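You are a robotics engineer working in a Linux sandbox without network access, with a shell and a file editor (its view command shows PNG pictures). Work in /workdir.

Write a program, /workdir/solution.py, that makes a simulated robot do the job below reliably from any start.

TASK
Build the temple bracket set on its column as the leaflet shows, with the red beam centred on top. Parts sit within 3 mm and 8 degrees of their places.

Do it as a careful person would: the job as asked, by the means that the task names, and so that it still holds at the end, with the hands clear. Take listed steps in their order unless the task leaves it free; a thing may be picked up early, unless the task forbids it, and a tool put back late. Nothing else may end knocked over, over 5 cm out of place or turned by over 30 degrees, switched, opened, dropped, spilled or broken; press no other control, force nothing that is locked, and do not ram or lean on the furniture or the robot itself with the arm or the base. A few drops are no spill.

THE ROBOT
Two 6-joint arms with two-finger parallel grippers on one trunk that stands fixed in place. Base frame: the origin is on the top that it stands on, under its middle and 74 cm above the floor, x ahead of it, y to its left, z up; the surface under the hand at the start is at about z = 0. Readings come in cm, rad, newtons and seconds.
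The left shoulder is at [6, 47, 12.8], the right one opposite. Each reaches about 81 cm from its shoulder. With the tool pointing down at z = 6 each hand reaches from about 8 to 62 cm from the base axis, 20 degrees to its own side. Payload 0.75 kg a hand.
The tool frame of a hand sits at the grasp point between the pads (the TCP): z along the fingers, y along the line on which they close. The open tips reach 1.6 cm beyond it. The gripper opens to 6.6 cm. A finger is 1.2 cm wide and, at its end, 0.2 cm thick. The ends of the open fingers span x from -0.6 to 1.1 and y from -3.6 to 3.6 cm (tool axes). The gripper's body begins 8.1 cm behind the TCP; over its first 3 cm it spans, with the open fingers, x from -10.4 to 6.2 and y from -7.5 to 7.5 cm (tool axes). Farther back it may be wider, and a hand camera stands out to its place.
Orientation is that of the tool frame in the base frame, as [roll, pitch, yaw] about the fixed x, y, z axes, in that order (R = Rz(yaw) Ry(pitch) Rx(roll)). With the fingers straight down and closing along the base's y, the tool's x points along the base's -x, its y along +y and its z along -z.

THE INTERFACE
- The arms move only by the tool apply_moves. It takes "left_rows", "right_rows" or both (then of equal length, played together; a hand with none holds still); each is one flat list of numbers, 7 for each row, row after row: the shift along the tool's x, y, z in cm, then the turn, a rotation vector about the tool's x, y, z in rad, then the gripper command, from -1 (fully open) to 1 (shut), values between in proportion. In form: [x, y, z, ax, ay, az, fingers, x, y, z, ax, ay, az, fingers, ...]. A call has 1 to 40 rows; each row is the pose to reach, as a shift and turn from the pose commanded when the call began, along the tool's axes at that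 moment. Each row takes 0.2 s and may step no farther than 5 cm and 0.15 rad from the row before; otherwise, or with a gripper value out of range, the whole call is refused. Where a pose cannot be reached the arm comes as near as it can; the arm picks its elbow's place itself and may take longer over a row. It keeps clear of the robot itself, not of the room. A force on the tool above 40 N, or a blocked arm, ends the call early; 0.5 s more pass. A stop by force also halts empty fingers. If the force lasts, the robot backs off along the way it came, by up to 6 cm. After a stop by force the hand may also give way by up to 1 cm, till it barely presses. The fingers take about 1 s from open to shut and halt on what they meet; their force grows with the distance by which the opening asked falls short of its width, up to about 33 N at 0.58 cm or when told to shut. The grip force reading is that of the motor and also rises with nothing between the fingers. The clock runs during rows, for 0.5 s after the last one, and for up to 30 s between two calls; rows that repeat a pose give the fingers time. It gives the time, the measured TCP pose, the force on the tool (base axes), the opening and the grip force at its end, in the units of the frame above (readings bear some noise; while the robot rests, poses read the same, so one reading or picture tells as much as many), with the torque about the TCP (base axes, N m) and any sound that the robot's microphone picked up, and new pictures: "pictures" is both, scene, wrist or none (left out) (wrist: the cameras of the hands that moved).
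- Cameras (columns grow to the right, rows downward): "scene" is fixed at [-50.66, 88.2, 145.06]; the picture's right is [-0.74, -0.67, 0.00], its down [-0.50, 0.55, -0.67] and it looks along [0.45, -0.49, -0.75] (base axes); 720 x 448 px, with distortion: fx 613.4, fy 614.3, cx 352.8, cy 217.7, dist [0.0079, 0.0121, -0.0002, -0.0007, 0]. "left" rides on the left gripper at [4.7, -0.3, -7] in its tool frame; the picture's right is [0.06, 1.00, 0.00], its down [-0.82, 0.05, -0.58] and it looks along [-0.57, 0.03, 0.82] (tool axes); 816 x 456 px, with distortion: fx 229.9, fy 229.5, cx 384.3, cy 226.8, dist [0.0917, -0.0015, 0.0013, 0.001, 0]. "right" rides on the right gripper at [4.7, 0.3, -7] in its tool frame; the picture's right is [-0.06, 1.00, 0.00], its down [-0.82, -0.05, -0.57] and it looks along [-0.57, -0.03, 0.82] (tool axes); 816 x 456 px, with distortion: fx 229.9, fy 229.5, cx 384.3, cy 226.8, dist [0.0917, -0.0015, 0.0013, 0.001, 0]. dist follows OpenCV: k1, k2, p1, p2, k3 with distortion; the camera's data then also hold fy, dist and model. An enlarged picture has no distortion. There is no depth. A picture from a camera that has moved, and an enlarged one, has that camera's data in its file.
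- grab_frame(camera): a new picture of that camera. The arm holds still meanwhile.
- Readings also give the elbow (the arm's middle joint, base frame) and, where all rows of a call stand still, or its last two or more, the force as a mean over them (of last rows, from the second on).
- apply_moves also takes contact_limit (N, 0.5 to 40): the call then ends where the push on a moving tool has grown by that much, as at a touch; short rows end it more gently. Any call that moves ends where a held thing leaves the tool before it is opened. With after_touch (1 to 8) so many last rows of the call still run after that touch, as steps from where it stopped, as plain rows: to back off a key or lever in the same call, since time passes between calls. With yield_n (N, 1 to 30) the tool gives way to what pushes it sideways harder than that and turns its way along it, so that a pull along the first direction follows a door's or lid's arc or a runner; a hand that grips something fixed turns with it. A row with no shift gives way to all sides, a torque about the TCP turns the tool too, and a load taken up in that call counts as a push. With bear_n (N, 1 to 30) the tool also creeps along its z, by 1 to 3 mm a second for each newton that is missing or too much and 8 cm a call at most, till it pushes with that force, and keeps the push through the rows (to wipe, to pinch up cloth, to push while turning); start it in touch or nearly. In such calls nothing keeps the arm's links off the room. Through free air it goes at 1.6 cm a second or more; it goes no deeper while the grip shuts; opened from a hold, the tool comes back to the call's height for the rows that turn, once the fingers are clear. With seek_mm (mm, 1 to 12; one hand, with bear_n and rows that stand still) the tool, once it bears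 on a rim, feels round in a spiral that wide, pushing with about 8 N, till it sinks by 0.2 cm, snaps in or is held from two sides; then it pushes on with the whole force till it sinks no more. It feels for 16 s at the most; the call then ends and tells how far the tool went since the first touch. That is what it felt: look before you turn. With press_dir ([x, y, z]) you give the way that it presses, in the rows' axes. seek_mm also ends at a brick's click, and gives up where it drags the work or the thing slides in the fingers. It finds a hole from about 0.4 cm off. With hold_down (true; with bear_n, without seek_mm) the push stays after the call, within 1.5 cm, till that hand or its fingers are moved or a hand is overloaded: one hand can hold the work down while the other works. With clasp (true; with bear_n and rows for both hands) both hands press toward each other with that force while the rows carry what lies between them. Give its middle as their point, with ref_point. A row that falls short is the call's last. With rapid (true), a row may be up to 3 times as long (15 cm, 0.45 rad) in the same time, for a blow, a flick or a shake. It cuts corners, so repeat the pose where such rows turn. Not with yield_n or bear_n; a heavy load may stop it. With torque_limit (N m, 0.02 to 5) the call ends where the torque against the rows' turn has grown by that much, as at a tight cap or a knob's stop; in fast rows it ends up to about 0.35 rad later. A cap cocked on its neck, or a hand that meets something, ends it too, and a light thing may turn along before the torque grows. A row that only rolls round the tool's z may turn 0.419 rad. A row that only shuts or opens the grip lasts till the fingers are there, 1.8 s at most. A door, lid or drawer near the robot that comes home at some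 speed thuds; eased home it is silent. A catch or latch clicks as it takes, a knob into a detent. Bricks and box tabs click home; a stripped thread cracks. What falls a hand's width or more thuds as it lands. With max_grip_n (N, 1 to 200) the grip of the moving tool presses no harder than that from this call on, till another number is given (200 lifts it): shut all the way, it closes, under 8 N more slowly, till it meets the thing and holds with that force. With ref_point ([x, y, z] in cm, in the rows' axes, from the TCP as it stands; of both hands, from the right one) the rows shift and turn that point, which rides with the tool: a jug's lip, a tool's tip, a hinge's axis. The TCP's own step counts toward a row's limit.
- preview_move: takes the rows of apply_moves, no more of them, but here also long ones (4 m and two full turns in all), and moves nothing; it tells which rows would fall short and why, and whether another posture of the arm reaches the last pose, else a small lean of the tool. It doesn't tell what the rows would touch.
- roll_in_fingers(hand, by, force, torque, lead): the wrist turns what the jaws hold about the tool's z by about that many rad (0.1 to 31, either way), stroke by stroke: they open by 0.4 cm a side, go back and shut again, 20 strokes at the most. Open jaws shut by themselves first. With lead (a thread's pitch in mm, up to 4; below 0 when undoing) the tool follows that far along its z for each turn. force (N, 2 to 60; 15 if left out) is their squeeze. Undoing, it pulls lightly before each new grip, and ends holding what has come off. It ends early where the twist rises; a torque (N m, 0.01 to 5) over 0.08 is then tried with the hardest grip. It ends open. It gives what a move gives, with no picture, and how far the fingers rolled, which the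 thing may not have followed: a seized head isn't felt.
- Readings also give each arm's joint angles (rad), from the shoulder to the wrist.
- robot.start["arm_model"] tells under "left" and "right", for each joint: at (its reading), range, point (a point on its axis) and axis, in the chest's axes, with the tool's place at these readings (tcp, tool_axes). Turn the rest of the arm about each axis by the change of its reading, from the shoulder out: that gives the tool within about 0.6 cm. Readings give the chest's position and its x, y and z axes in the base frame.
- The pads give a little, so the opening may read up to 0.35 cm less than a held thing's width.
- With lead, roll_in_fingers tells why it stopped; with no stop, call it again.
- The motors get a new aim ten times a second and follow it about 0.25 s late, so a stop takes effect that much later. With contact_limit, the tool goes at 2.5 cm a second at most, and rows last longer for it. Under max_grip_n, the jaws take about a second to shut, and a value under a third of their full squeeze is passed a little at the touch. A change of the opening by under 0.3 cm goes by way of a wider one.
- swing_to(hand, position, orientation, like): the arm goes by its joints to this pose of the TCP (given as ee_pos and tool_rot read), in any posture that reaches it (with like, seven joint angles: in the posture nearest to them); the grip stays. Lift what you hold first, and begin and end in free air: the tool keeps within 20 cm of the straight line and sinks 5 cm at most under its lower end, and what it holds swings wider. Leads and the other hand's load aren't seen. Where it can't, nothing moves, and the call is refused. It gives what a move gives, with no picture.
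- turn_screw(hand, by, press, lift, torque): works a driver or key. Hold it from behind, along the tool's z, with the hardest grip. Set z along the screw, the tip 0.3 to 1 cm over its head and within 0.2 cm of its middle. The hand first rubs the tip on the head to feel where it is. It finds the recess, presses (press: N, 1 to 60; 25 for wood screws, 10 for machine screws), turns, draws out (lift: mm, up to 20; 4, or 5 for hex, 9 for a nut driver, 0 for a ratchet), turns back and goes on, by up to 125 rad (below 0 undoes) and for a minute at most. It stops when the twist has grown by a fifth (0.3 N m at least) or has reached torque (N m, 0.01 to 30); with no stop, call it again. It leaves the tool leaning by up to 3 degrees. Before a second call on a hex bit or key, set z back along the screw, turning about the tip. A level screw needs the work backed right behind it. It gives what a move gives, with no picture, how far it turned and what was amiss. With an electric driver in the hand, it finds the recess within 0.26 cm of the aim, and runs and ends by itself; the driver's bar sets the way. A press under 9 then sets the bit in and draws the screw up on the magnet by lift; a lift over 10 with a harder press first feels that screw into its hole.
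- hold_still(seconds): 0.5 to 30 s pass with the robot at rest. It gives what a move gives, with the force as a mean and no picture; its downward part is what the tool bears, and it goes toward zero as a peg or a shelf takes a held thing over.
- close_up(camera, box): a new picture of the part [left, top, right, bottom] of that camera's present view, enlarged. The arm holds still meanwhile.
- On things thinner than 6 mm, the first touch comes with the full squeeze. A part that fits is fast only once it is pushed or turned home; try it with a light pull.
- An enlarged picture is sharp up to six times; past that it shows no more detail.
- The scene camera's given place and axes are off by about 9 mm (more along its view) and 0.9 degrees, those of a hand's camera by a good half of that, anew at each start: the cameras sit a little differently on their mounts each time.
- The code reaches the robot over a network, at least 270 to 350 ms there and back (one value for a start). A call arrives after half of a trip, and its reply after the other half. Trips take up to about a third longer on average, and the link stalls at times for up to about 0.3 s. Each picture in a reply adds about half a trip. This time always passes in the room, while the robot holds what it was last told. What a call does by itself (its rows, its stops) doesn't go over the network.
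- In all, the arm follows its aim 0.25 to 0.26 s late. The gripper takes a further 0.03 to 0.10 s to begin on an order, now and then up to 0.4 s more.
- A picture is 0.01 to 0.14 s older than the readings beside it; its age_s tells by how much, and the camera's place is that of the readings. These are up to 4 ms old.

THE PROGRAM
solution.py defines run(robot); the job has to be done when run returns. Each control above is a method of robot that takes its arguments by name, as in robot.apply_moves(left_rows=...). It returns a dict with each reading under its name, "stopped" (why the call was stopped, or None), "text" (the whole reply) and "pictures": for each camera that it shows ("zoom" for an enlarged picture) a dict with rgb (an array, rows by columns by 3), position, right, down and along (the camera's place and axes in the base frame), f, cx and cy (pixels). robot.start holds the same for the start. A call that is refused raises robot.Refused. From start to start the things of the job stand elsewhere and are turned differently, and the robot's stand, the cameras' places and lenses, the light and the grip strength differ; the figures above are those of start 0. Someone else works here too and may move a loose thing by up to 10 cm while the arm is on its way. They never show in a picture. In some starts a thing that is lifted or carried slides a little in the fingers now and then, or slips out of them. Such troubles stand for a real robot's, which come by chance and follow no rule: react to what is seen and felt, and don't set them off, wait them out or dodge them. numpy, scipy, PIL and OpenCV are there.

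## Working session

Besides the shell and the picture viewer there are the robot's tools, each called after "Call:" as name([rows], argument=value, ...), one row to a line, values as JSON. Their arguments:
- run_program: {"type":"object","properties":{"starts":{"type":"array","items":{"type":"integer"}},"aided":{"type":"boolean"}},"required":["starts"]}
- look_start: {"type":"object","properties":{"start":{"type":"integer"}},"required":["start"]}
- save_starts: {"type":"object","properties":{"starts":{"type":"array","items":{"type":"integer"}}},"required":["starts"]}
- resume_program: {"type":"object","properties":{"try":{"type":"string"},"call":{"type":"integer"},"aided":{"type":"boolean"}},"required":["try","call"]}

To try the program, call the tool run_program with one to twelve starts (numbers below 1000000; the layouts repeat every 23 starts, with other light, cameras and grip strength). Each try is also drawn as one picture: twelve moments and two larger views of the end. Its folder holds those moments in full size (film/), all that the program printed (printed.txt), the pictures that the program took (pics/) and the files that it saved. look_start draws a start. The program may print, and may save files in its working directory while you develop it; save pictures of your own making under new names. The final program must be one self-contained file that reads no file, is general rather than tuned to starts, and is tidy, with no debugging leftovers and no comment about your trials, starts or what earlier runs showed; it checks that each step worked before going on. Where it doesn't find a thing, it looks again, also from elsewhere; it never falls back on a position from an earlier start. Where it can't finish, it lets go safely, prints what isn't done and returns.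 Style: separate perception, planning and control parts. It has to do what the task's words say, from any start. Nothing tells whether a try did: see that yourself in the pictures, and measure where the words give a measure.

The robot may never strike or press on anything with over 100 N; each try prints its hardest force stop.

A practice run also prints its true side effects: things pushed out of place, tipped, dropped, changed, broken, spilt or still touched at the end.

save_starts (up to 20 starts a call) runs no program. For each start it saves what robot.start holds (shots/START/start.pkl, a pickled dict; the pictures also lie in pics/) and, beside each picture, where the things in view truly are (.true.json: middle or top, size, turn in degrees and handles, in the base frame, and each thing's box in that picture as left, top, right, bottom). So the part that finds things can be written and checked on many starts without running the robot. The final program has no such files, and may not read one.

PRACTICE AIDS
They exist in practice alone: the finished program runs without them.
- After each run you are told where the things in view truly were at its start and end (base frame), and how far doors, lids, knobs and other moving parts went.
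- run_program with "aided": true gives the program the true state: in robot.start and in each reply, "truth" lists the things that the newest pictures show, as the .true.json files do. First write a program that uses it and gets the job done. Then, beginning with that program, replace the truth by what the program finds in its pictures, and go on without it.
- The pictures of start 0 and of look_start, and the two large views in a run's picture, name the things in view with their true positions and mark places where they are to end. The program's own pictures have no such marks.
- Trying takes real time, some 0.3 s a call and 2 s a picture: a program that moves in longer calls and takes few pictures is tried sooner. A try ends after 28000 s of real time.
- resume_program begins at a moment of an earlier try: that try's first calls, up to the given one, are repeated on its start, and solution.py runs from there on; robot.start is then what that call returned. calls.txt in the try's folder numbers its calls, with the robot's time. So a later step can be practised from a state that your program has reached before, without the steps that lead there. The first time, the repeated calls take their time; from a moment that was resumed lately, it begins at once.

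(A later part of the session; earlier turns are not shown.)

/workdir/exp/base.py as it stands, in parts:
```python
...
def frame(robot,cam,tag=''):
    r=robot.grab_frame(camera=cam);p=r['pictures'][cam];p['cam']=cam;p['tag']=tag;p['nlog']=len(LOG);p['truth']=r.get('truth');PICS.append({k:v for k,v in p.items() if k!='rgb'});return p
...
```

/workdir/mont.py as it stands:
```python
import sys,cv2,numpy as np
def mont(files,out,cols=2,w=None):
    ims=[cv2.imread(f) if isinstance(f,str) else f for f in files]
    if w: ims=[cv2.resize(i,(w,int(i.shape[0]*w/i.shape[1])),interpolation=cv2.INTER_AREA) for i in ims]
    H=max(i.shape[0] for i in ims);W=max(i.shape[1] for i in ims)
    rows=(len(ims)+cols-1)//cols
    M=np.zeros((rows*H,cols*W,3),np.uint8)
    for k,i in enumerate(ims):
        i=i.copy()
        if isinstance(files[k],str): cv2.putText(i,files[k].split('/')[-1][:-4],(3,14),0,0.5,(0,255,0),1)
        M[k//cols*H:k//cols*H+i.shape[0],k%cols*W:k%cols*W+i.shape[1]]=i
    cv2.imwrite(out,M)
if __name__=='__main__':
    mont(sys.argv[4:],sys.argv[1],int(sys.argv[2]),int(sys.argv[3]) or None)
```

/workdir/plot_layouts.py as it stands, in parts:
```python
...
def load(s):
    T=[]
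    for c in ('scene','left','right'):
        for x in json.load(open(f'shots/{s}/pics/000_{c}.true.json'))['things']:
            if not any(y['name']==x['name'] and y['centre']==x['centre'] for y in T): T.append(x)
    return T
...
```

View /workdir/v/a.png

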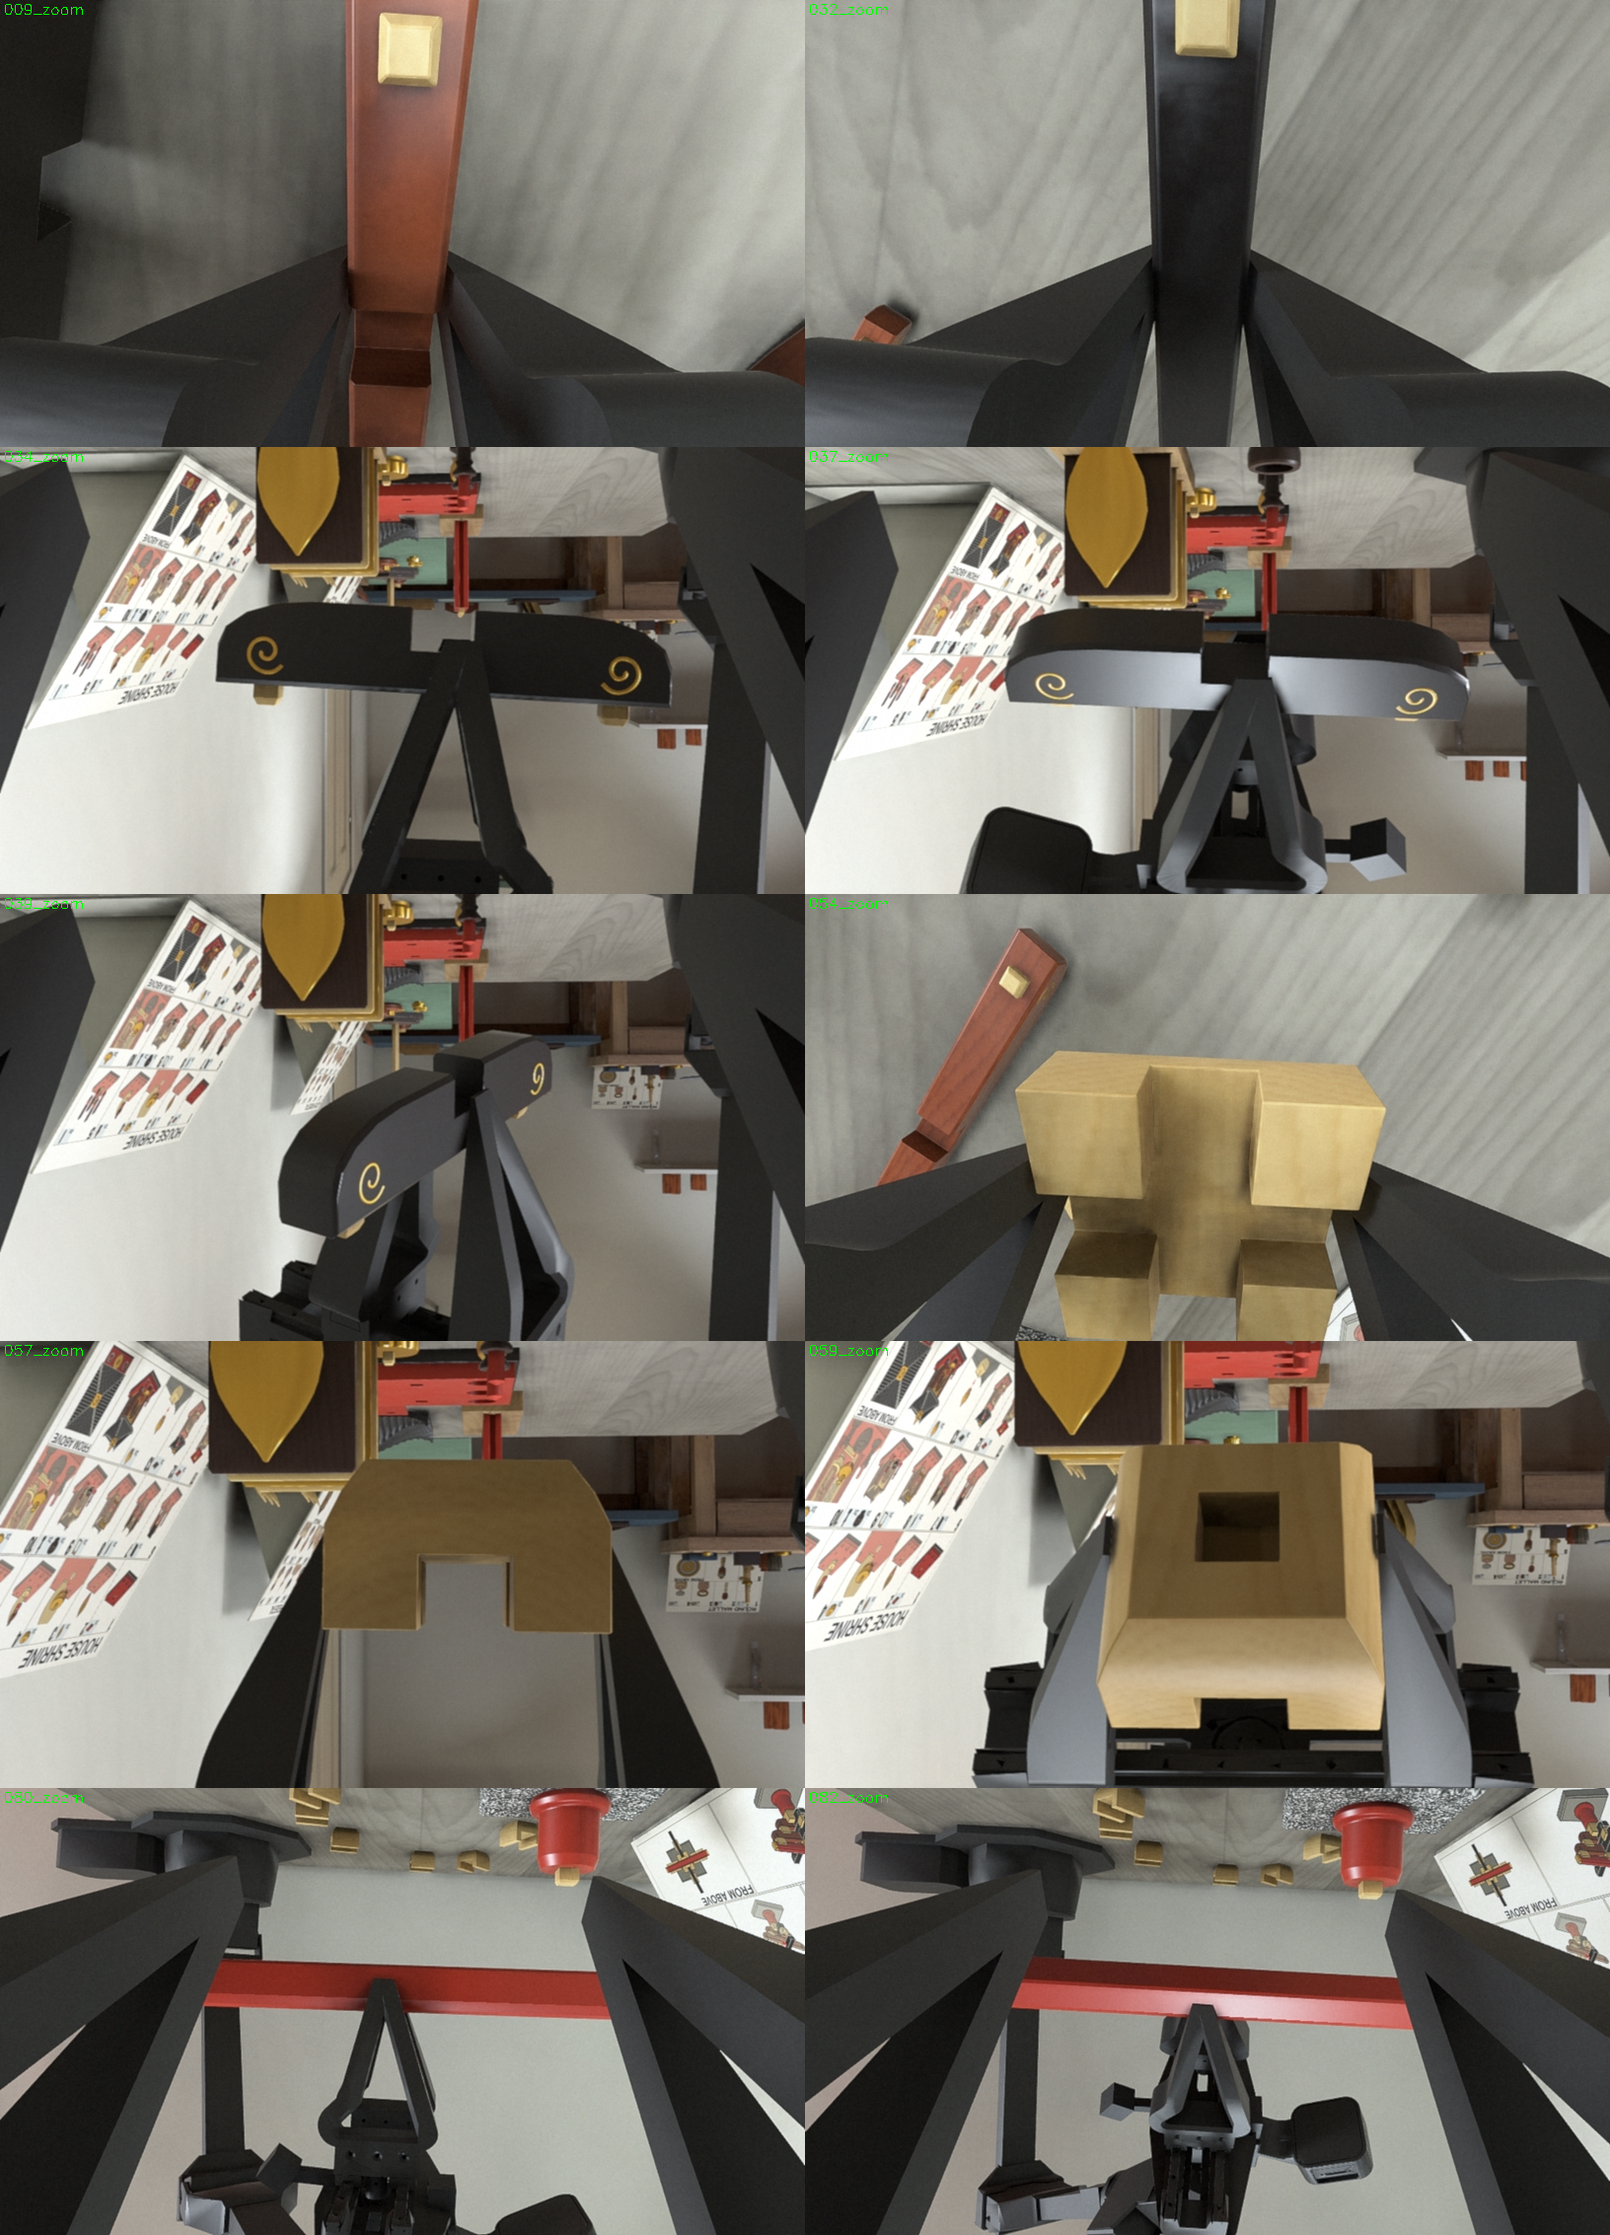

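```bash
cd /workdir; python3 -c "
import cv2,numpy as np
from mont import mont
def crop(f,x,y,w,h,k):
    i=cv2.imread(f)[y:y+h,x:x+w]; i=(255*(i/255.)**0.6).astype(np.uint8); return cv2.resize(i,None,fx=k,fy=k,interpolation=cv2.INTER_CUBIC)
a='runs/006_start7/pics/';b='runs/005_start7/pics/';c='runs/003_start6/pics/'
mont([crop(a+'039_zoom.png',270,130,300,230,2),crop(b+'018_zoom.png',280,115,200,153,3),crop(c+'005_zoom.png',630,290,90,75,6),crop(a+'034_zoom.png',200,140,200,153,3),crop(b+'067_zoom.png',290,200,200,153,3),crop(b+'074_zoom.png',290,70,200,153,3)],'v/a.png',3)
"; which gcc g++ cc; python3 -V
```

```text
Python 3.13.15which: no gcc in (/usr/local/sbin:/usr/local/bin:/usr/sbin:/usr/bin:/sbin:/bin)
which: no g++ in (/usr/local/sbin:/usr/local/bin:/usr/sbin:/usr/bin:/sbin:/bin)
which: no cc in (/usr/local/sbin:/usr/local/bin:/usr/sbin:/usr/bin:/sbin:/bin)
```

View /workdir/v/a.png

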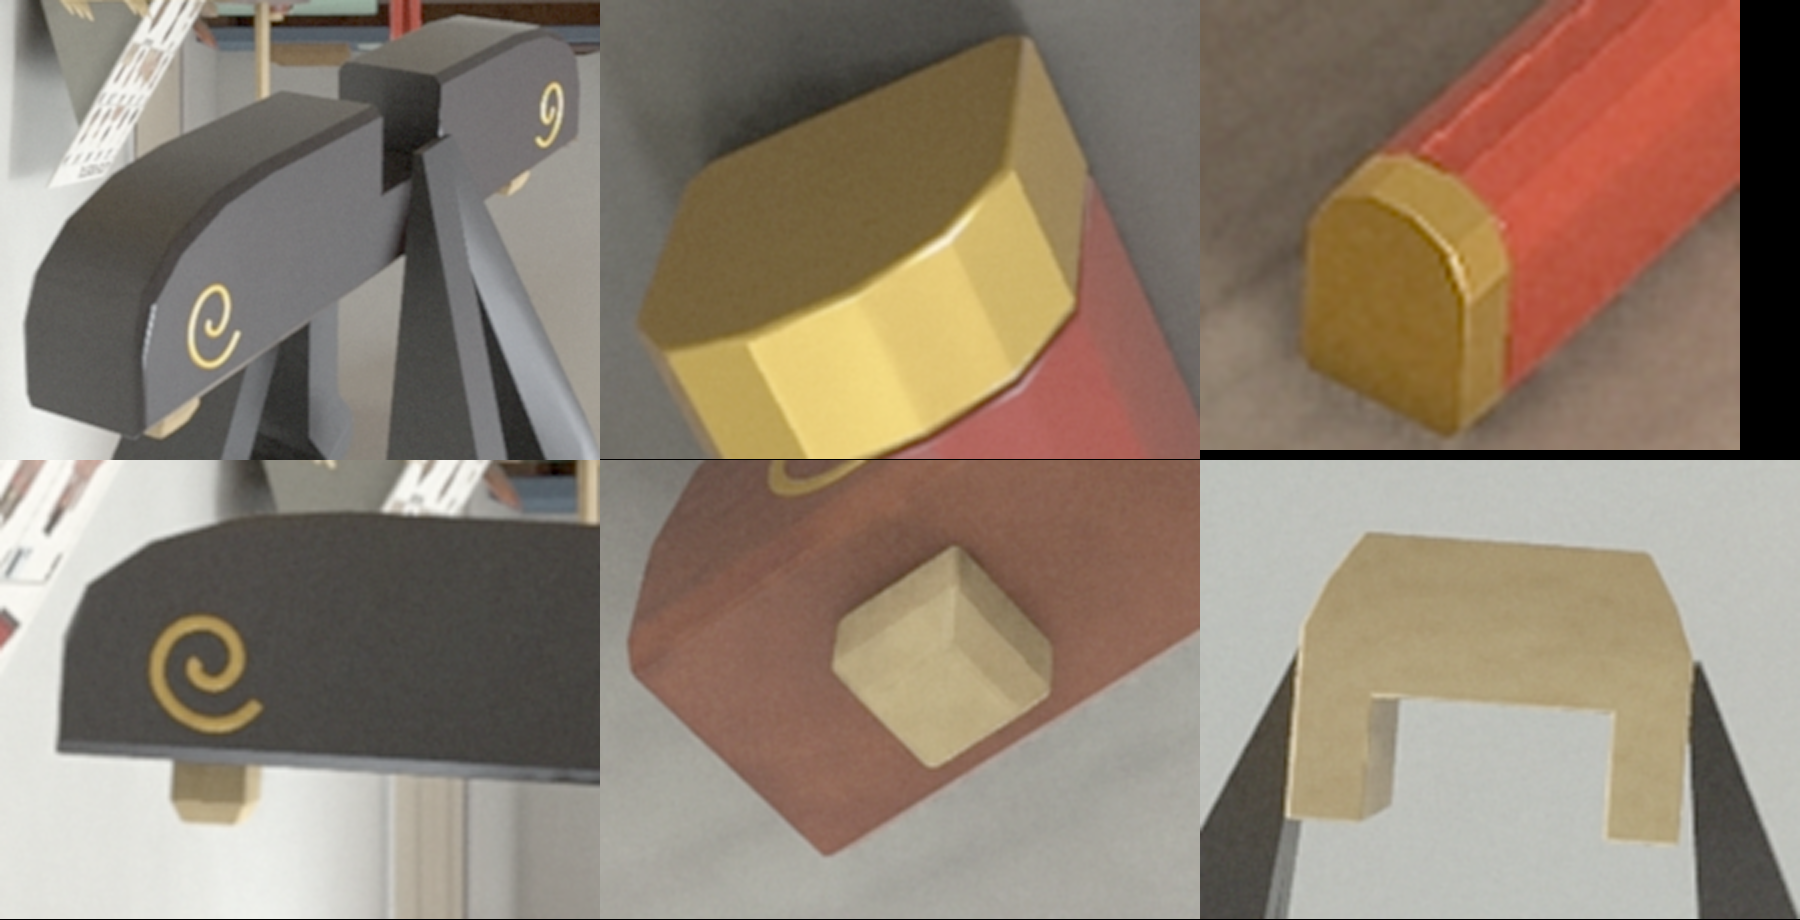

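```bash
cd /workdir; cat > src/a_head.py <<'E'
"""Builds the temple bracket set on its column.

Lengths are in cm, angles in rad, poses are 4 x 4 matrices in the base frame.
The file has four parts: geometry, perception, planning and control.
"""
import itertools
from dataclasses import dataclass

import cv2
import numpy as np
from scipy.ndimage import gaussian_filter1d
from scipy.spatial import ConvexHull
from scipy.spatial.transform import Rotation

# ======================================================================
# Geometry
# ======================================================================

UP = np.array([0.0, 0.0, 1.0])


def rot(vector):
    return cv2.Rodrigues(np.asarray(vector, float))[0]


def rotvec(matrix):
    return Rotation.from_matrix(matrix).as_rotvec()


def rot_x(angle):
    return rot([angle, 0, 0])


def rot_y(angle):
    return rot([0, angle, 0])


def rot_z(angle):
    return rot([0, 0, angle])


def pose(position=(0, 0, 0), rotation=None):
    result = np.eye(4)
    result[:3, 3] = position
    if rotation is not None:
        result[:3, :3] = rotation
    return result


def upright(x, y, z, yaw):
    return pose((x, y, z), rot_z(yaw))


def inverse(frame):
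    return pose(-frame[:3, :3].T @ frame[:3, 3], frame[:3, :3].T)


def carry(frame, points):
    """Points given in a frame, expressed in the frame's parent."""
    return np.asarray(points, float) @ frame[:3, :3].T + frame[:3, 3]


def shifted(frame, shift):
    return pose(frame[:3, 3] + shift, frame[:3, :3])


def moved(frame, step):
    """The frame after a shift and a turn about its origin, both in base axes."""
    return pose(frame[:3, 3] + step[:3], rot(step[3:]) @ frame[:3, :3])


def difference(frame, origin):
    """The step for which moved(origin, step) is the frame."""
    return np.r_[frame[:3, 3] - origin[:3, 3], rotvec(frame[:3, :3] @ origin[:3, :3].T)]


def offset_from(frame, origin):
    """Shift and turn of a frame from another, in the axes of the other."""
    return difference(inverse(origin) @ frame, np.eye(4))


def yaw_of(frame):
    return np.arctan2(frame[1, 0], frame[0, 0])


def tilt_of(frame):
    return np.arccos(np.clip(frame[2, 2], -1, 1))


def wrap(angle, period=2 * np.pi):
    return (angle + period / 2) % period - period / 2


def length(vector):
    return np.linalg.norm(vector, axis=-1)


def skew(v):
    return np.array([[0, -v[2], v[1]], [v[2], 0, -v[0]], [-v[1], v[0], 0]])


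E
cat > dimfit.py <<'E'
"""dev: fit the part dimensions from hand-annotated corners refined by edges"""
import sys,pickle,glob,json
exec(open('src/a_head.py').read())
from scipy.optimize import least_squares
def loadpic(run,n):
    f=glob.glob(f'runs/{run}/pics/{n:03d}_zoom.png')[0];d=json.load(open(f[:-3]+'json'))
    d['bgr']=cv2.imread(f);d['C']=pose(d['position'],Rotation.from_matrix(np.array([d['right'],d['down'],d['along']]).T).as_matrix());return d
def proj(d,X): return X[:,:2]/X[:,2:]*d['f']+[d['cx'],d['cy']]
def hull_edges(V):
    h=ConvexHull(V);E=[]
    for i,(s,nb) in enumerate(zip(h.simplices,h.neighbors)):
        for k,j in enumerate(nb):
            if j>i:
                c=h.equations[i,:3]@h.equations[j,:3]
                if c<0.9995: E.append((*np.delete(s,k),h.equations[i,:3],h.equations[j,:3],c))
    return E,h.equations
def cast(solids,o,D):
    best=np.full(len(D),1e9);N=np.zeros((len(D),3));M=np.full(len(D),-1)
    for eq,m in solids:
        den=D@eq[:,:3].T;t=-(eq[:,:3]@o+eq[:,3])/np.where(abs(den)<1e-12,1e-12,den)
        te=np.where(den<0,t,-1e9);k=te.argmax(1);te=te.max(1);tx=np.where(den>=0,t,1e9).min(1)
        h=(te<tx)&(te<best)&(te>0);best[h]=te[h];N[h]=eq[k[h],:3];M[h]=m
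    return best,N,M
def samples(shape,T,d,mask=None,sharp=0.8):
    o=inverse(T)[:3,3];S=[];sol=[];off=0
    for V,m in shape:
        E,eq=hull_edges(V);sol.append((eq,m))
        for a,b,n1,n2,c in E:
            f1=n1@(o-V[a])>0;f2=n2@(o-V[a])>0
            if f1!=f2 or (f1 and c<sharp):
                X=carry(T,V[[a,b]])
                if X[:,2].min()<1: continue
                u=proj(d,X);n=int(length(u[0]-u[1])/4)
                S+=[(a+off,b+off,(i+.5)/n) for i in range(n)]
        off+=len(V)
    S=np.array(S);a=S[:,0].astype(int);b=S[:,1].astype(int);t=S[:,2:]
    V=carry(T,np.vstack([v for v,m in shape]));X=V[a]*(1-t)+V[b]*t
    u=proj(d,X);tg=proj(d,X+1e-3*(V[b]-V[a]))-u;tg/=length(tg)[:,None];n=tg@[[0,1],[-1,0]]
    res=[cast(sol,o,np.c_[(u+s*n-[d['cx'],d['cy']])/d['f'],np.ones(len(u))]@T[:3,:3]) for s in(-.3,.3)]
    z=np.minimum(res[0][0],res[1][0])
    H,W=d['bgr'].shape[:2]
    ok=(abs(z-X[:,2])<0.08)&((abs(res[0][0]-res[1][0])>0.3)|((res[0][1]*res[1][1]).sum(1)<sharp)|(res[0][2]!=res[1][2]))&(u>8).all(1)&(u<[W-8,H-8]).all(1)
    return a[ok],b[ok],t[ok],u[ok],n[ok],(res[0][2]!=res[1][2])[ok]
def search(d,u,n,R):
    s=np.arange(-R-3,R+3.1,.5);tg=n@[[0,1],[-1,0]];im=d['bgr'].astype(np.float32);P=0
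    for k in(-2,-1,0,1,2):
        xy=(u[:,None]+s[None,:,None]*n[:,None]+k*tg[:,None]).astype(np.float32)
        P=P+cv2.remap(im,xy[...,0],xy[...,1],cv2.INTER_CUBIC,borderMode=cv2.BORDER_REPLICATE)/5
    g=length(gaussian_filter1d(P,1.5,axis=1,order=1))*2
    pk=(g>np.roll(g,1,1))&(g>=np.roll(g,-1,1))
    k=(g*pk*np.exp(-.5*(s/R*1.5)**2)*(abs(s)<=R)).argmax(1).clip(1,len(s)-2);i=np.arange(len(u))
    sub=.5*(g[i,k-1]-g[i,k+1])/(g[i,k-1]-2*g[i,k]+g[i,k+1]-1e-9)
    return u+n*(s[k]+.5*sub.clip(-1,1))[:,None],np.clip(g[i,k]/12,0,1)
def fit(make,par,free,views,name,Rs=(14,10,7,5,4,3,3,2,2),nfix=3):
    par=dict(par)
    for it,R in enumerate(Rs):
        fr=free if it>=nfix else []
        shape=make(par);obs=[]
        for d in views:
            a,b,t,u,n,sil=samples(shape,d['T'],d);q,w=search(d,u,n,R);obs.append((a,b,t,q,n,w*np.where(sil,1,.6)))
        def res(x):
            p=dict(par);p.update(zip(fr,x[:len(fr)]));V0=np.vstack([v for v,m in make(p)]);out=[(x[:len(fr)]-[par[k] for k in fr])*5]
            for i,(d,(a,b,t,q,n,w)) in enumerate(zip(views,obs)):
                dx=x[len(fr)+6*i:][:6]
                V=carry(moved(d['T'],dx),V0);out+=[((proj(d,V[a]*(1-t)+V[b]*t)-q)*n).sum(1)*w,dx*[1,1,1,20,20,20]*R]
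            return np.concatenate(out)
        r=least_squares(res,np.r_[[par[k] for k in fr],np.zeros(6*len(views))],loss='cauchy',f_scale=R/5,max_nfev=12)
        par.update(zip(fr,r.x))
        for i,d in enumerate(views): d['T']=moved(d['T'],r.x[len(fr)+6*i:][:6])
    print(name,{k:round(float(v),3) for k,v in par.items()},'med res',np.median(abs(r.fun)))
    ims=[]
    for d in views:
        a,b,t,u,n,sil=samples(make(par),d['T'],d)
        lo=np.maximum(u.min(0)-12,0).astype(int);hi=(u.max(0)+12).astype(int);k=min(600/(hi-lo)[0],450/(hi-lo)[1])
        im=cv2.resize((255*(d['bgr'][lo[1]:hi[1],lo[0]:hi[0]]/255.)**.7).astype(np.uint8),None,fx=k,fy=k,interpolation=cv2.INTER_CUBIC)
        for p in (u-lo+.5)*k-.5: cv2.circle(im,(int(p[0]*16),int(p[1]*16)),12,(255,0,0),-1,cv2.LINE_AA,4)
        ims.append(im)
        W=d['C']@d['T'];print('  ',np.round(W[:3,3],2),'yaw %.1f'%np.degrees(yaw_of(W)),'up',np.round(np.degrees(W[:2,2]),1))
    from mont import mont
    mont(ims,f'v/{name}.png',3)
    return par
def ring(h,z,x=0): return [(x+i*h,j*h,z) for i in(-1,1) for j in(-1,1)]
def box(x0,x1,y0,y1,z0,z1): return np.array(list(itertools.product((x0,x1),(y0,y1),(z0,z1))),float)
def pnp(run,n,pts,uv):
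    d=loadpic(run,n);K=np.array([[d['f'],0,d['cx']],[0,d['f'],d['cy']],[0,0,1]])
    ok,rv,tv=cv2.solvePnP(np.array(pts,float),np.array(uv,float),K,None,flags=cv2.SOLVEPNP_SQPNP)
    d['T']=pose(tv[:,0],rot(rv[:,0]));return d
def guess(run,n,W,pts=None,uv=None):
    d=loadpic(run,n);T=inverse(d['C'])@W
    if pts is not None:
        r=least_squares(lambda x:np.r_[(proj(d,carry(moved(T,x),pts))-uv).ravel(),x*[1,1,1,20,20,20]],np.zeros(6));T=moved(T,r.x)
    d['T']=T;return d
def small(p):
    return [(np.array(ring(p['b'],0)+ring(p['m'],p['zm'])+ring(p['h'],p['zs'])+ring(p['h'],p['fl'])),0)]+[(box(-p['h'],p['h'],s*p['c'],s*p['h'],p['fl']-.01,p['top']),0) for s in(-1,1)]
def large(p):
    return small(p)[:1]+[(box(t*p['c'],t*p['h'],s*p['c'],s*p['h'],p['fl']-.01,p['top']),0) for s in(-1,1) for t in(-1,1)]
A='005_start7';B='006_start7';C='003_start6';rad=np.radians
if __name__=='__main__':
    h=1.55
    V=[guess(A,21,upright(31.2,-50.6,0,rad(-5)),[(-h,-h,2.3),(-h,h,2.3),(h,h,2.3),(h,-h,2.3)],[(355,72),(577,206),(444,384),(244,286)]),
       guess(A,25,upright(31.2,-50.6,0,rad(-5)),[(-h,-h,2.3),(-h,h,2.3),(h,h,2.3),(h,-h,2.3)],[(258,240),(477,194),(517,333),(325,368)]),
       pnp(A,74,[(-h,-h,2.3),(-h,h,2.3),(-1.15,-1.15,0),(-1.15,1.15,0),(h,-.95,2.3)],[(319,188),(450,198),(346,94),(440,101),(354,186)]),
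       guess(C,7,upright(30,-7.7,0,rad(38)),[(0,0,1.2)],[(304,110)]),guess(C,7,upright(22.2,-10.6,0,rad(82)),[(0,0,1.2)],[(513,190)])]
    fit(small,dict(b=1.15,m=1.42,zm=.5,h=1.55,zs=.9,fl=1.3,c=.95,top=2.3),['b','m','zm','zs','fl','c','top'],V,'small')
    h=2.85;top=[(-h,-h,3.5),(-h,h,3.5),(h,h,3.5),(h,-h,3.5)]
    V=[pnp(A,60,top,[(254,195),(558,192),(551,363),(302,363)]),pnp(A,57,top[:3]+[(h,-.95,3.5)],[(351,69),(588,245),(430,418),(297,343)]),
       pnp(B,54,top[:2]+[(-.95,h,3.5),(-.95,-h,3.5),(.95,-h,3.5)],[(214,198),(589,216),(563,320),(234,304),(253,387)]),
       pnp(B,57,top[:2]+[(-2.2,-2.2,0),(-2.2,2.2,0),(h,-.95,2),(h,.95,2)],[(327,292),(618,297),(371,120),(577,122),(433,222),(510,223)]),
       guess(C,7,upright(23.7,-.3,0,rad(79)),[(0,0,2)],[(278,312)])]
    fit(large,dict(b=2.2,m=2.65,zm=.8,h=2.85,zs=1.4,fl=2.,c=.95,top=3.5),['b','m','zm','zs','fl','c','top'],V,'large')
    from mont import mont
    mont(['v/small.png','v/large.png'],'v/a.png',1,1400)
E
python3 dimfit.py
```

```text
small {'b': 1.16, 'm': 1.356, 'zm': 0.365, 'h': 1.55, 'zs': 0.758, 'fl': 1.286, 'c': 0.962, 'top': 2.29} med res 0.12660653736843316
   [ 30.87 -50.83   0.52] yaw -5.8 up [3.  1.4]
   [ 30.85 -50.8    0.27] yaw -5.7 up [2.7 0.5]
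   [ 29.07 -12.58  14.77] yaw -89.7 up [-1.1  1.4]
   [30.21 -7.77 -0.19] yaw 38.2 up [-0.  -0.3]
   [ 22.48 -10.73  -0.28] yaw 81.8 up [-0.2 -0.1]
large {'b': 2.099, 'm': 2.496, 'zm': 0.628, 'h': 2.85, 'zs': 1.37, 'fl': 1.982, 'c': 0.957, 'top': 3.489} med res 0.1284014766694749
   [41.1   6.64 -0.73] yaw -67.4 up [-2.  -0.7]
   [41.39  6.56 -0.71] yaw -60.8 up [-2.2 -1. ]
   [40.93  6.46 11.13] yaw -61.5 up [-0.7 -2.3]
   [28.8   5.81 15.15] yaw 92.6 up [ 3.2 -1.7]
   [23.8  -0.21  0.11] yaw 78.9 up [ 0.2 -0.4]
```

View /workdir/v/a.png

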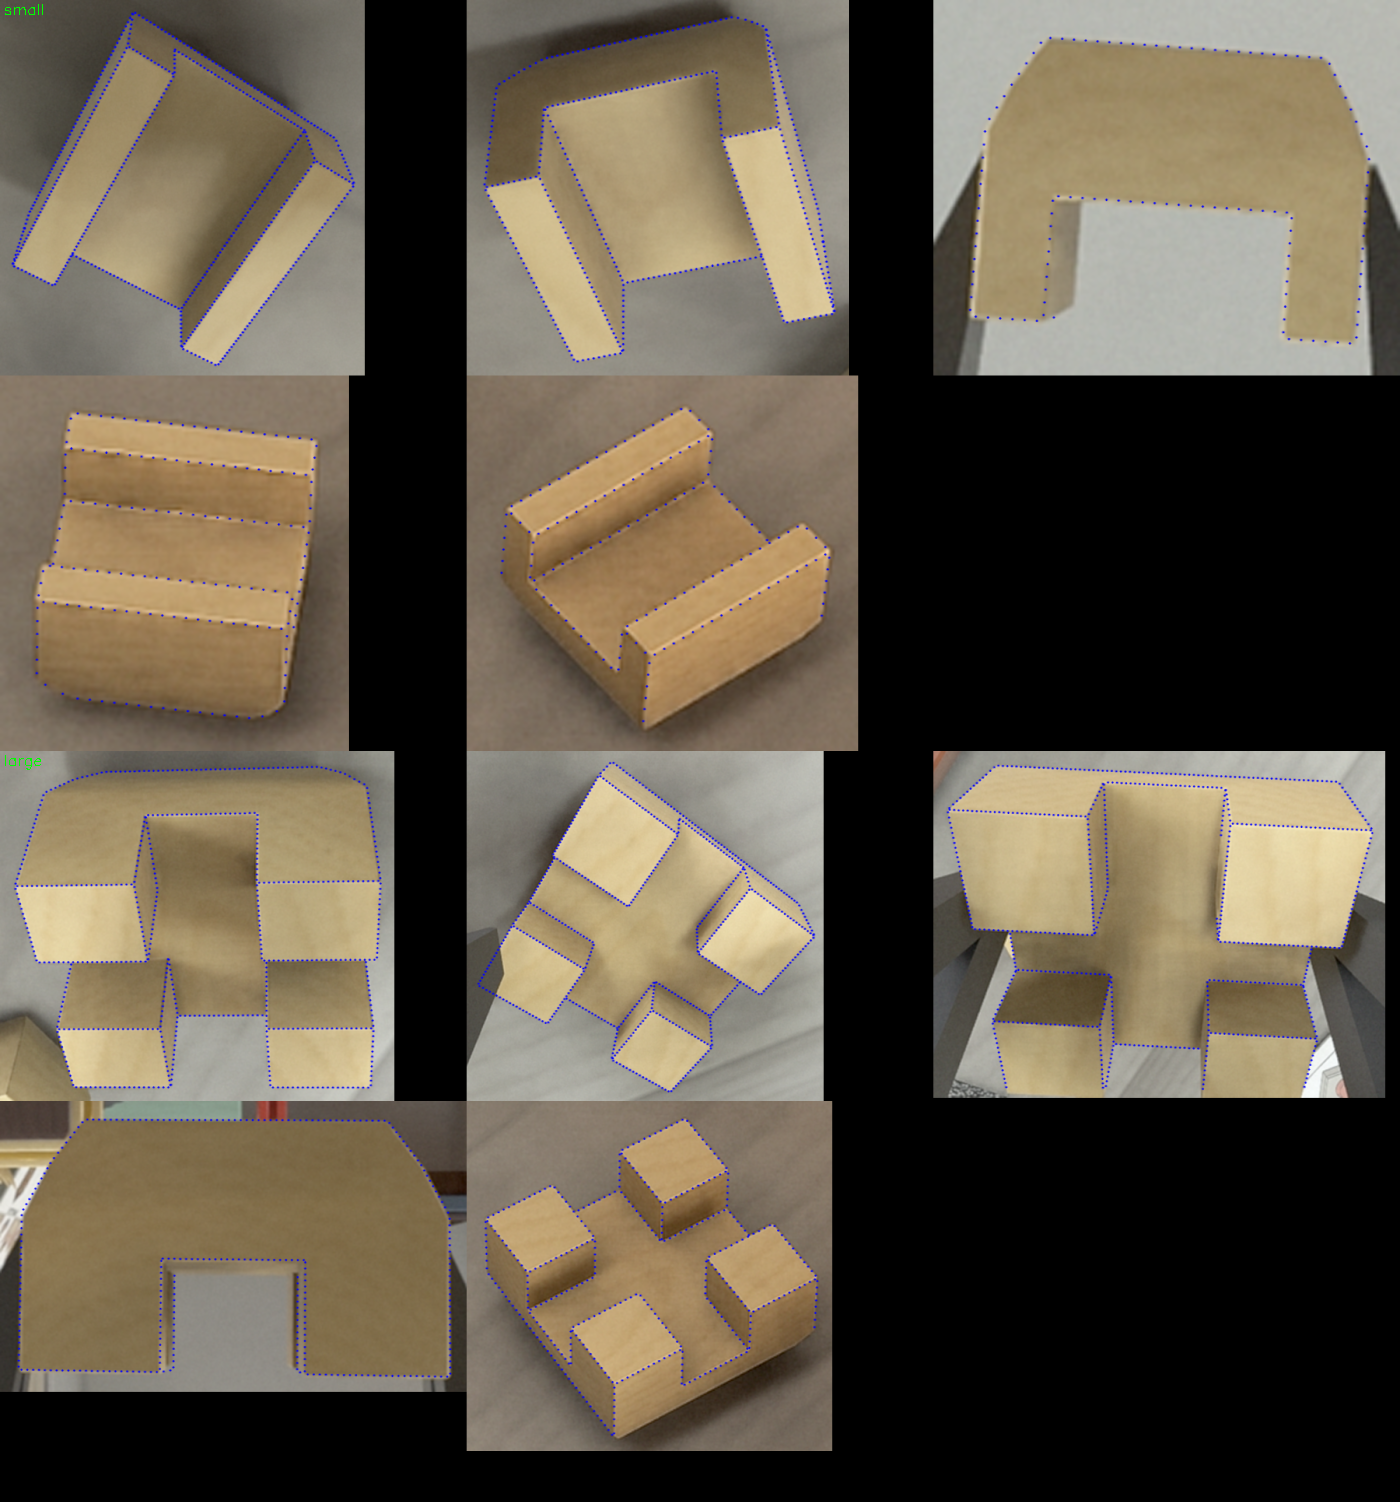

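```bash
cd /workdir; cat > dimfit2.py <<'E'
from dimfit import *
def arm(kind):
    def make(p):
        L=p['L'];c=p['c'];w=p['w'];H=p['H'];n=p['n'];cb=p['cb']
        def sec(x,z0,z1,c0,c1): return [(x,s*y,z) for s in(-1,1) for y,z in((w-c0,z0),(w,z0+c0),(w,z1-c1),(w-c1,z1))]
        S=[]
        for s in(-1,1):
            V=sec(s*n,0,H,cb,c)
            for d,z in((p['d0'],0),(p['d1'],p['z1']),(p['d2'],p['z2']),(p['d3'],p['z3']),(0,p['z4'])): V+=sec(s*(L-d),z,H,cb,c)
            S.append((np.array(V),1))
        S.append((np.array(sum([sec(s*(n+.01),*((0,p['nz'],cb,.001) if 'r' in kind else (p['nz'],H,.001,c))) for s in(-1,1)],[])),1))
        for x in ([0] if kind=='lb' else [-p['px'],p['px']]):
            S.append((np.array(ring(p['ph'],H-.01,x)+ring(p['ph'],H+p['pz'],x)+ring(p['pt'],H+p['pH'],x)),0))
        return S
    return make
P=dict(L=6.8,c=.13,cb=.13,w=.9,H=2.6,n=.96,nz=1.3,d0=3,d1=1.8,z1=.1,d2=.9,z2=.4,d3=.25,z3=.9,z4=1.5,px=5.3,ph=.37,pz=.45,pt=.25,pH=.65)
V=[guess(A,67,upright(20.9,4.7,0,rad(100)),[(-5.3,0,3.25),(-6.8,.77,2.6),(-6.8,-.77,2.6),(-.96,-.77,2.6)],[(407,274),(302,272),(367,331),(677,141)]),
 guess(A,64,upright(20.9,4.7,0,rad(100)),[(5.3,0,3.25),(6.8,-.77,2.6),(.96,-.77,2.6),(-.96,-.77,2.6)],[(563,214),(606,218),(430,260),(378,272)]),
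 guess(B,9,upright(20.9,4.7,0,rad(100)),[(5.3,0,3.25),(.96,0,2.6),(-.96,0,2.6)],[(415,50),(400,316),(396,390)]),
 guess(C,9,upright(17.6,17.3,0,rad(88)),[(5.3,0,3.25),(-5.3,0,3.25)],[(311,385),(503,240)])]
P=fit(arm('sr'),P,['c','w','H','n','nz','px','ph','pz','pt','pH'],V,'sr')
V=[guess(B,34,upright(30,6,16.5,0),[(5.3,0,3.25),(-5.3,0,3.25),(6.8,-.9,2.6),(-6.8,-.9,2.6),(-.96,-.9,0)],[(271,261),(621,282),(219,237),(679,263),(482,166)]),
 guess(C,9,upright(28.4,14.7,0,rad(78)),[(5.3,0,3.25),(-5.3,0,3.25)],[(192,176),(398,74)]),
 guess(B,37,pose((30,6,16.5),rot_x(-.8)),[(6.8,-.9,2.6),(-6.8,-.9,2.6),(-.96,-.9,0),(-.96,.9,0),(.96,-.9,1.3)],[(207,257),(669,276),(471,211),(471,170),(404,238)])]
Q=fit(arm('sb'),P,['n','nz','px','z1','z2','z3','z4','cb'],V,'sb')
Q2=dict(Q,L=10.6,px=9.1)
V=[guess(C,8,upright(38.8,23.5,0,rad(87)),[(9.1,0,3.25),(-9.1,0,3.25)],[(116,370),(406,191)])]
fit(arm('lr'),Q2,['px','n'],V,'lr')
V=[guess(C,8,upright(44.9,13.6,0,rad(96)),[(0,0,3.25)],[(350,116)])]
fit(arm('lb'),dict(Q,L=10.),['n'],V,'lb')
def beam(p):
    def sec(x,e=0): return [(x,s*y,z) for s in(-1,1) for y,z in((p['w']-p['cb']+e,0),(p['w']+e,p['cb']),(p['w']+e,p['z0']),(p['y1']+e,p['z1']+e/2),(p['y2']+e/2,p['z2']+e))]+[(x,0,p['H']+e)]
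    return [(np.array(sec(-p['x'])+sec(p['x'])),2)]+[(np.array(sec(s*p['x'],p['e'])+sec(s*12,p['e'])),3) for s in(-1,1)]
W=upright(48.7,-47.2,0,rad(93))
V=[guess(A,18,W,[(-12,.9,0),(-12,0,2.4),(-11.3,0,2.4),(-12,-.9,1.6)],[(421,127),(367,218),(388,259),(293,222)]),
 guess(A,14,W,[(-12,0,2),(12,0,2)],[(141,213),(671,157)]),guess(C,10,upright(46.6,-43.4,0,rad(98)),[(12,0,1.2),(-12,0,2.4)],[(147,240),(365,29)]),guess(C,5,upright(46.6,-43.4,0,rad(98)),[(12,0,1.2)],[(661,343)])]
fit(beam,dict(w=.9,cb=.1,z0=1.5,y1=.78,z1=1.95,y2=.45,z2=2.28,H=2.4,x=11.3,e=.01),['w','z0','z1','z2','H','x','e','cb','y1','y2'],V,'beam')
def circ(r,z): return [(r*np.cos(a),r*np.sin(a),z) for a in np.arange(48)*np.pi/24]
def col(p):
    return [(box(-7,7,-5.2,5.2,0,p['f']),4),(np.array(circ(p['rb'],p['f']-.01)+circ(p['rb'],p['zb'])+circ(p['rb2'],p['zb2'])),2),
      (np.array(circ(p['r0'],p['zb'])+circ(p['r'],p['zs'])+circ(p['rt'],p['zt'])),2),(np.array(ring(p['th'],p['zt']-.01)+ring(p['th'],p['tz'])+ring(p['tt'],9.0)),0)]
W=upright(42.7,-20.9,0,rad(3))
V=[guess(A,3,W,[(0,0,9),(7,-5.2,1.8),(7,5.2,1.8)],[(388,266),(252,314),(461,342)]),
 guess(A,7,W,[(0,0,9),(-7,5.2,1.8),(-7,-5.2,1.8)],[(416,282),(522,295),(626,103)]),
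 guess(A,11,W,[(0,0,9),(7,-5.2,1.8),(.65,-.65,9)],[(370,290),(420,384),(370,348)]),
 guess(C,6,upright(40.1,-18.7,0,rad(20)),[(0,0,9),(7,5.2,1.8),(-7,-5.2,1.8)],[(351,94),(83,293),(606,225)])]
import dimfit
dimfit.samples.__defaults__=(None,0.96)
fit(col,dict(f=1.8,rb=3.2,zb=2.3,rb2=2.7,zb2=2.8,r0=2.45,r=2.45,zs=7,rt=2.1,zt=7.8,th=.8,tz=8.75,tt=.65),['f','rb','zb','r0','r','zs','rt','zt','th','tz','tt'],V,'col',nfix=1,Rs=(14,14,10,10,7,5,4,3,3,2,2))
from mont import mont
mont(['v/sr.png','v/sb.png','v/beam.png','v/col.png'],'v/a.png',2,1000)
E
python3 dimfit2.py
```

```text
sr {'L': 6.8, 'c': 0.127, 'cb': 0.13, 'w': 0.893, 'H': 2.527, 'n': 0.943, 'nz': 1.253, 'd0': 3.0, 'd1': 1.8, 'z1': 0.1, 'd2': 0.9, 'z2': 0.4, 'd3': 0.25, 'z3': 0.9, 'z4': 1.5, 'px': 5.278, 'ph': 0.394, 'pz': 0.507, 'pt': 0.289, 'pH': 0.707} med res 0.12154326060360622
   [21.43  4.14 -0.48] yaw 102.3 up [-2.1 -0.2]
   [21.67  4.32 -0.47] yaw 101.8 up [-2.1  0.3]
   [21.12  3.97 -0.51] yaw 99.9 up [-1.4  0.2]
   [17.25 17.71  1.09] yaw 88.3 up [ 0.6 -1.2]
sb {'L': 6.8, 'c': 0.127, 'cb': -0.002, 'w': 0.893, 'H': 2.527, 'n': 0.946, 'nz': 1.288, 'd0': 3.0, 'd1': 1.8, 'z1': 0.103, 'd2': 0.9, 'z2': 0.414, 'd3': 0.25, 'z3': 0.916, 'z4': 1.743, 'px': 5.253, 'ph': 0.394, 'pz': 0.507, 'pt': 0.289, 'pH': 0.707} med res 0.13513544384495618
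   [28.91  5.68 16.62] yaw 0.3 up [ 5.5 -2.3]
   [28.54 14.81  0.22] yaw 77.7 up [-0.9  1. ]
   [29.41  3.97 16.36] yaw 1.2 up [ 2.3 41.9]
lr {'L': 10.6, 'c': 0.127, 'cb': -0.002, 'w': 0.893, 'H': 2.527, 'n': 0.949, 'nz': 1.288, 'd0': 3.0, 'd1': 1.8, 'z1': 0.103, 'd2': 0.9, 'z2': 0.414, 'd3': 0.25, 'z3': 0.916, 'z4': 1.743, 'px': 8.963, 'ph': 0.394, 'pz': 0.507, 'pt': 0.289, 'pH': 0.707} med res 0.12404313288839174
   [37.63 24.31  2.12] yaw 88.9 up [ 1.2 -3.5]
lb {'L': 10.0, 'c': 0.127, 'cb': -0.002, 'w': 0.893, 'H': 2.527, 'n': 0.925, 'nz': 1.288, 'd0': 3.0, 'd1': 1.8, 'z1': 0.103, 'd2': 0.9, 'z2': 0.414, 'd3': 0.25, 'z3': 0.916, 'z4': 1.743, 'px': 5.253, 'ph': 0.394, 'pz': 0.507, 'pt': 0.289, 'pH': 0.707} med res 0.11404291694413961
   [45.17 13.73  0.08] yaw 96.0 up [-0.8 -0.3]
beam {'w': 0.888, 'cb': 0.129, 'z0': 1.747, 'y1': 0.642, 'z1': 2.225, 'y2': 0.276, 'z2': 2.415, 'H': 2.432, 'x': 11.332, 'e': -0.001} med res 0.07436839405038786
   [ 48.52 -47.25   0.41] yaw 92.7 up [3.4 0.7]
   [ 47.85 -47.86   0.97] yaw 92.4 up [2.  1.6]
   [ 46.77 -43.24  -0.27] yaw 98.3 up [ 0.7 -0.5]
   [ 4.661e+01 -4.321e+01 -3.000e-02] yaw 97.8 up [0.5 0.3]
col {'f': 1.554, 'rb': 3.251, 'zb': 2.279, 'rb2': 2.7, 'zb2': 2.8, 'r0': 2.751, 'r': 2.45, 'zs': 6.945, 'rt': 2.135, 'zt': 7.746, 'th': 0.801, 'tz': 8.701, 'tt': 0.693} med res 0.30325038804809096
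   [ 42.5  -22.07   0.43] yaw 1.4 up [1.4 2.6]
   [ 42.71 -21.69   0.22] yaw 2.3 up [1.4 1.7]
   [ 41.59 -21.08   1.92] yaw 1.8 up [1.5 2.7]
   [ 41.08 -19.44  -1.12] yaw 20.4 up [ 0.3 -0.7]
```

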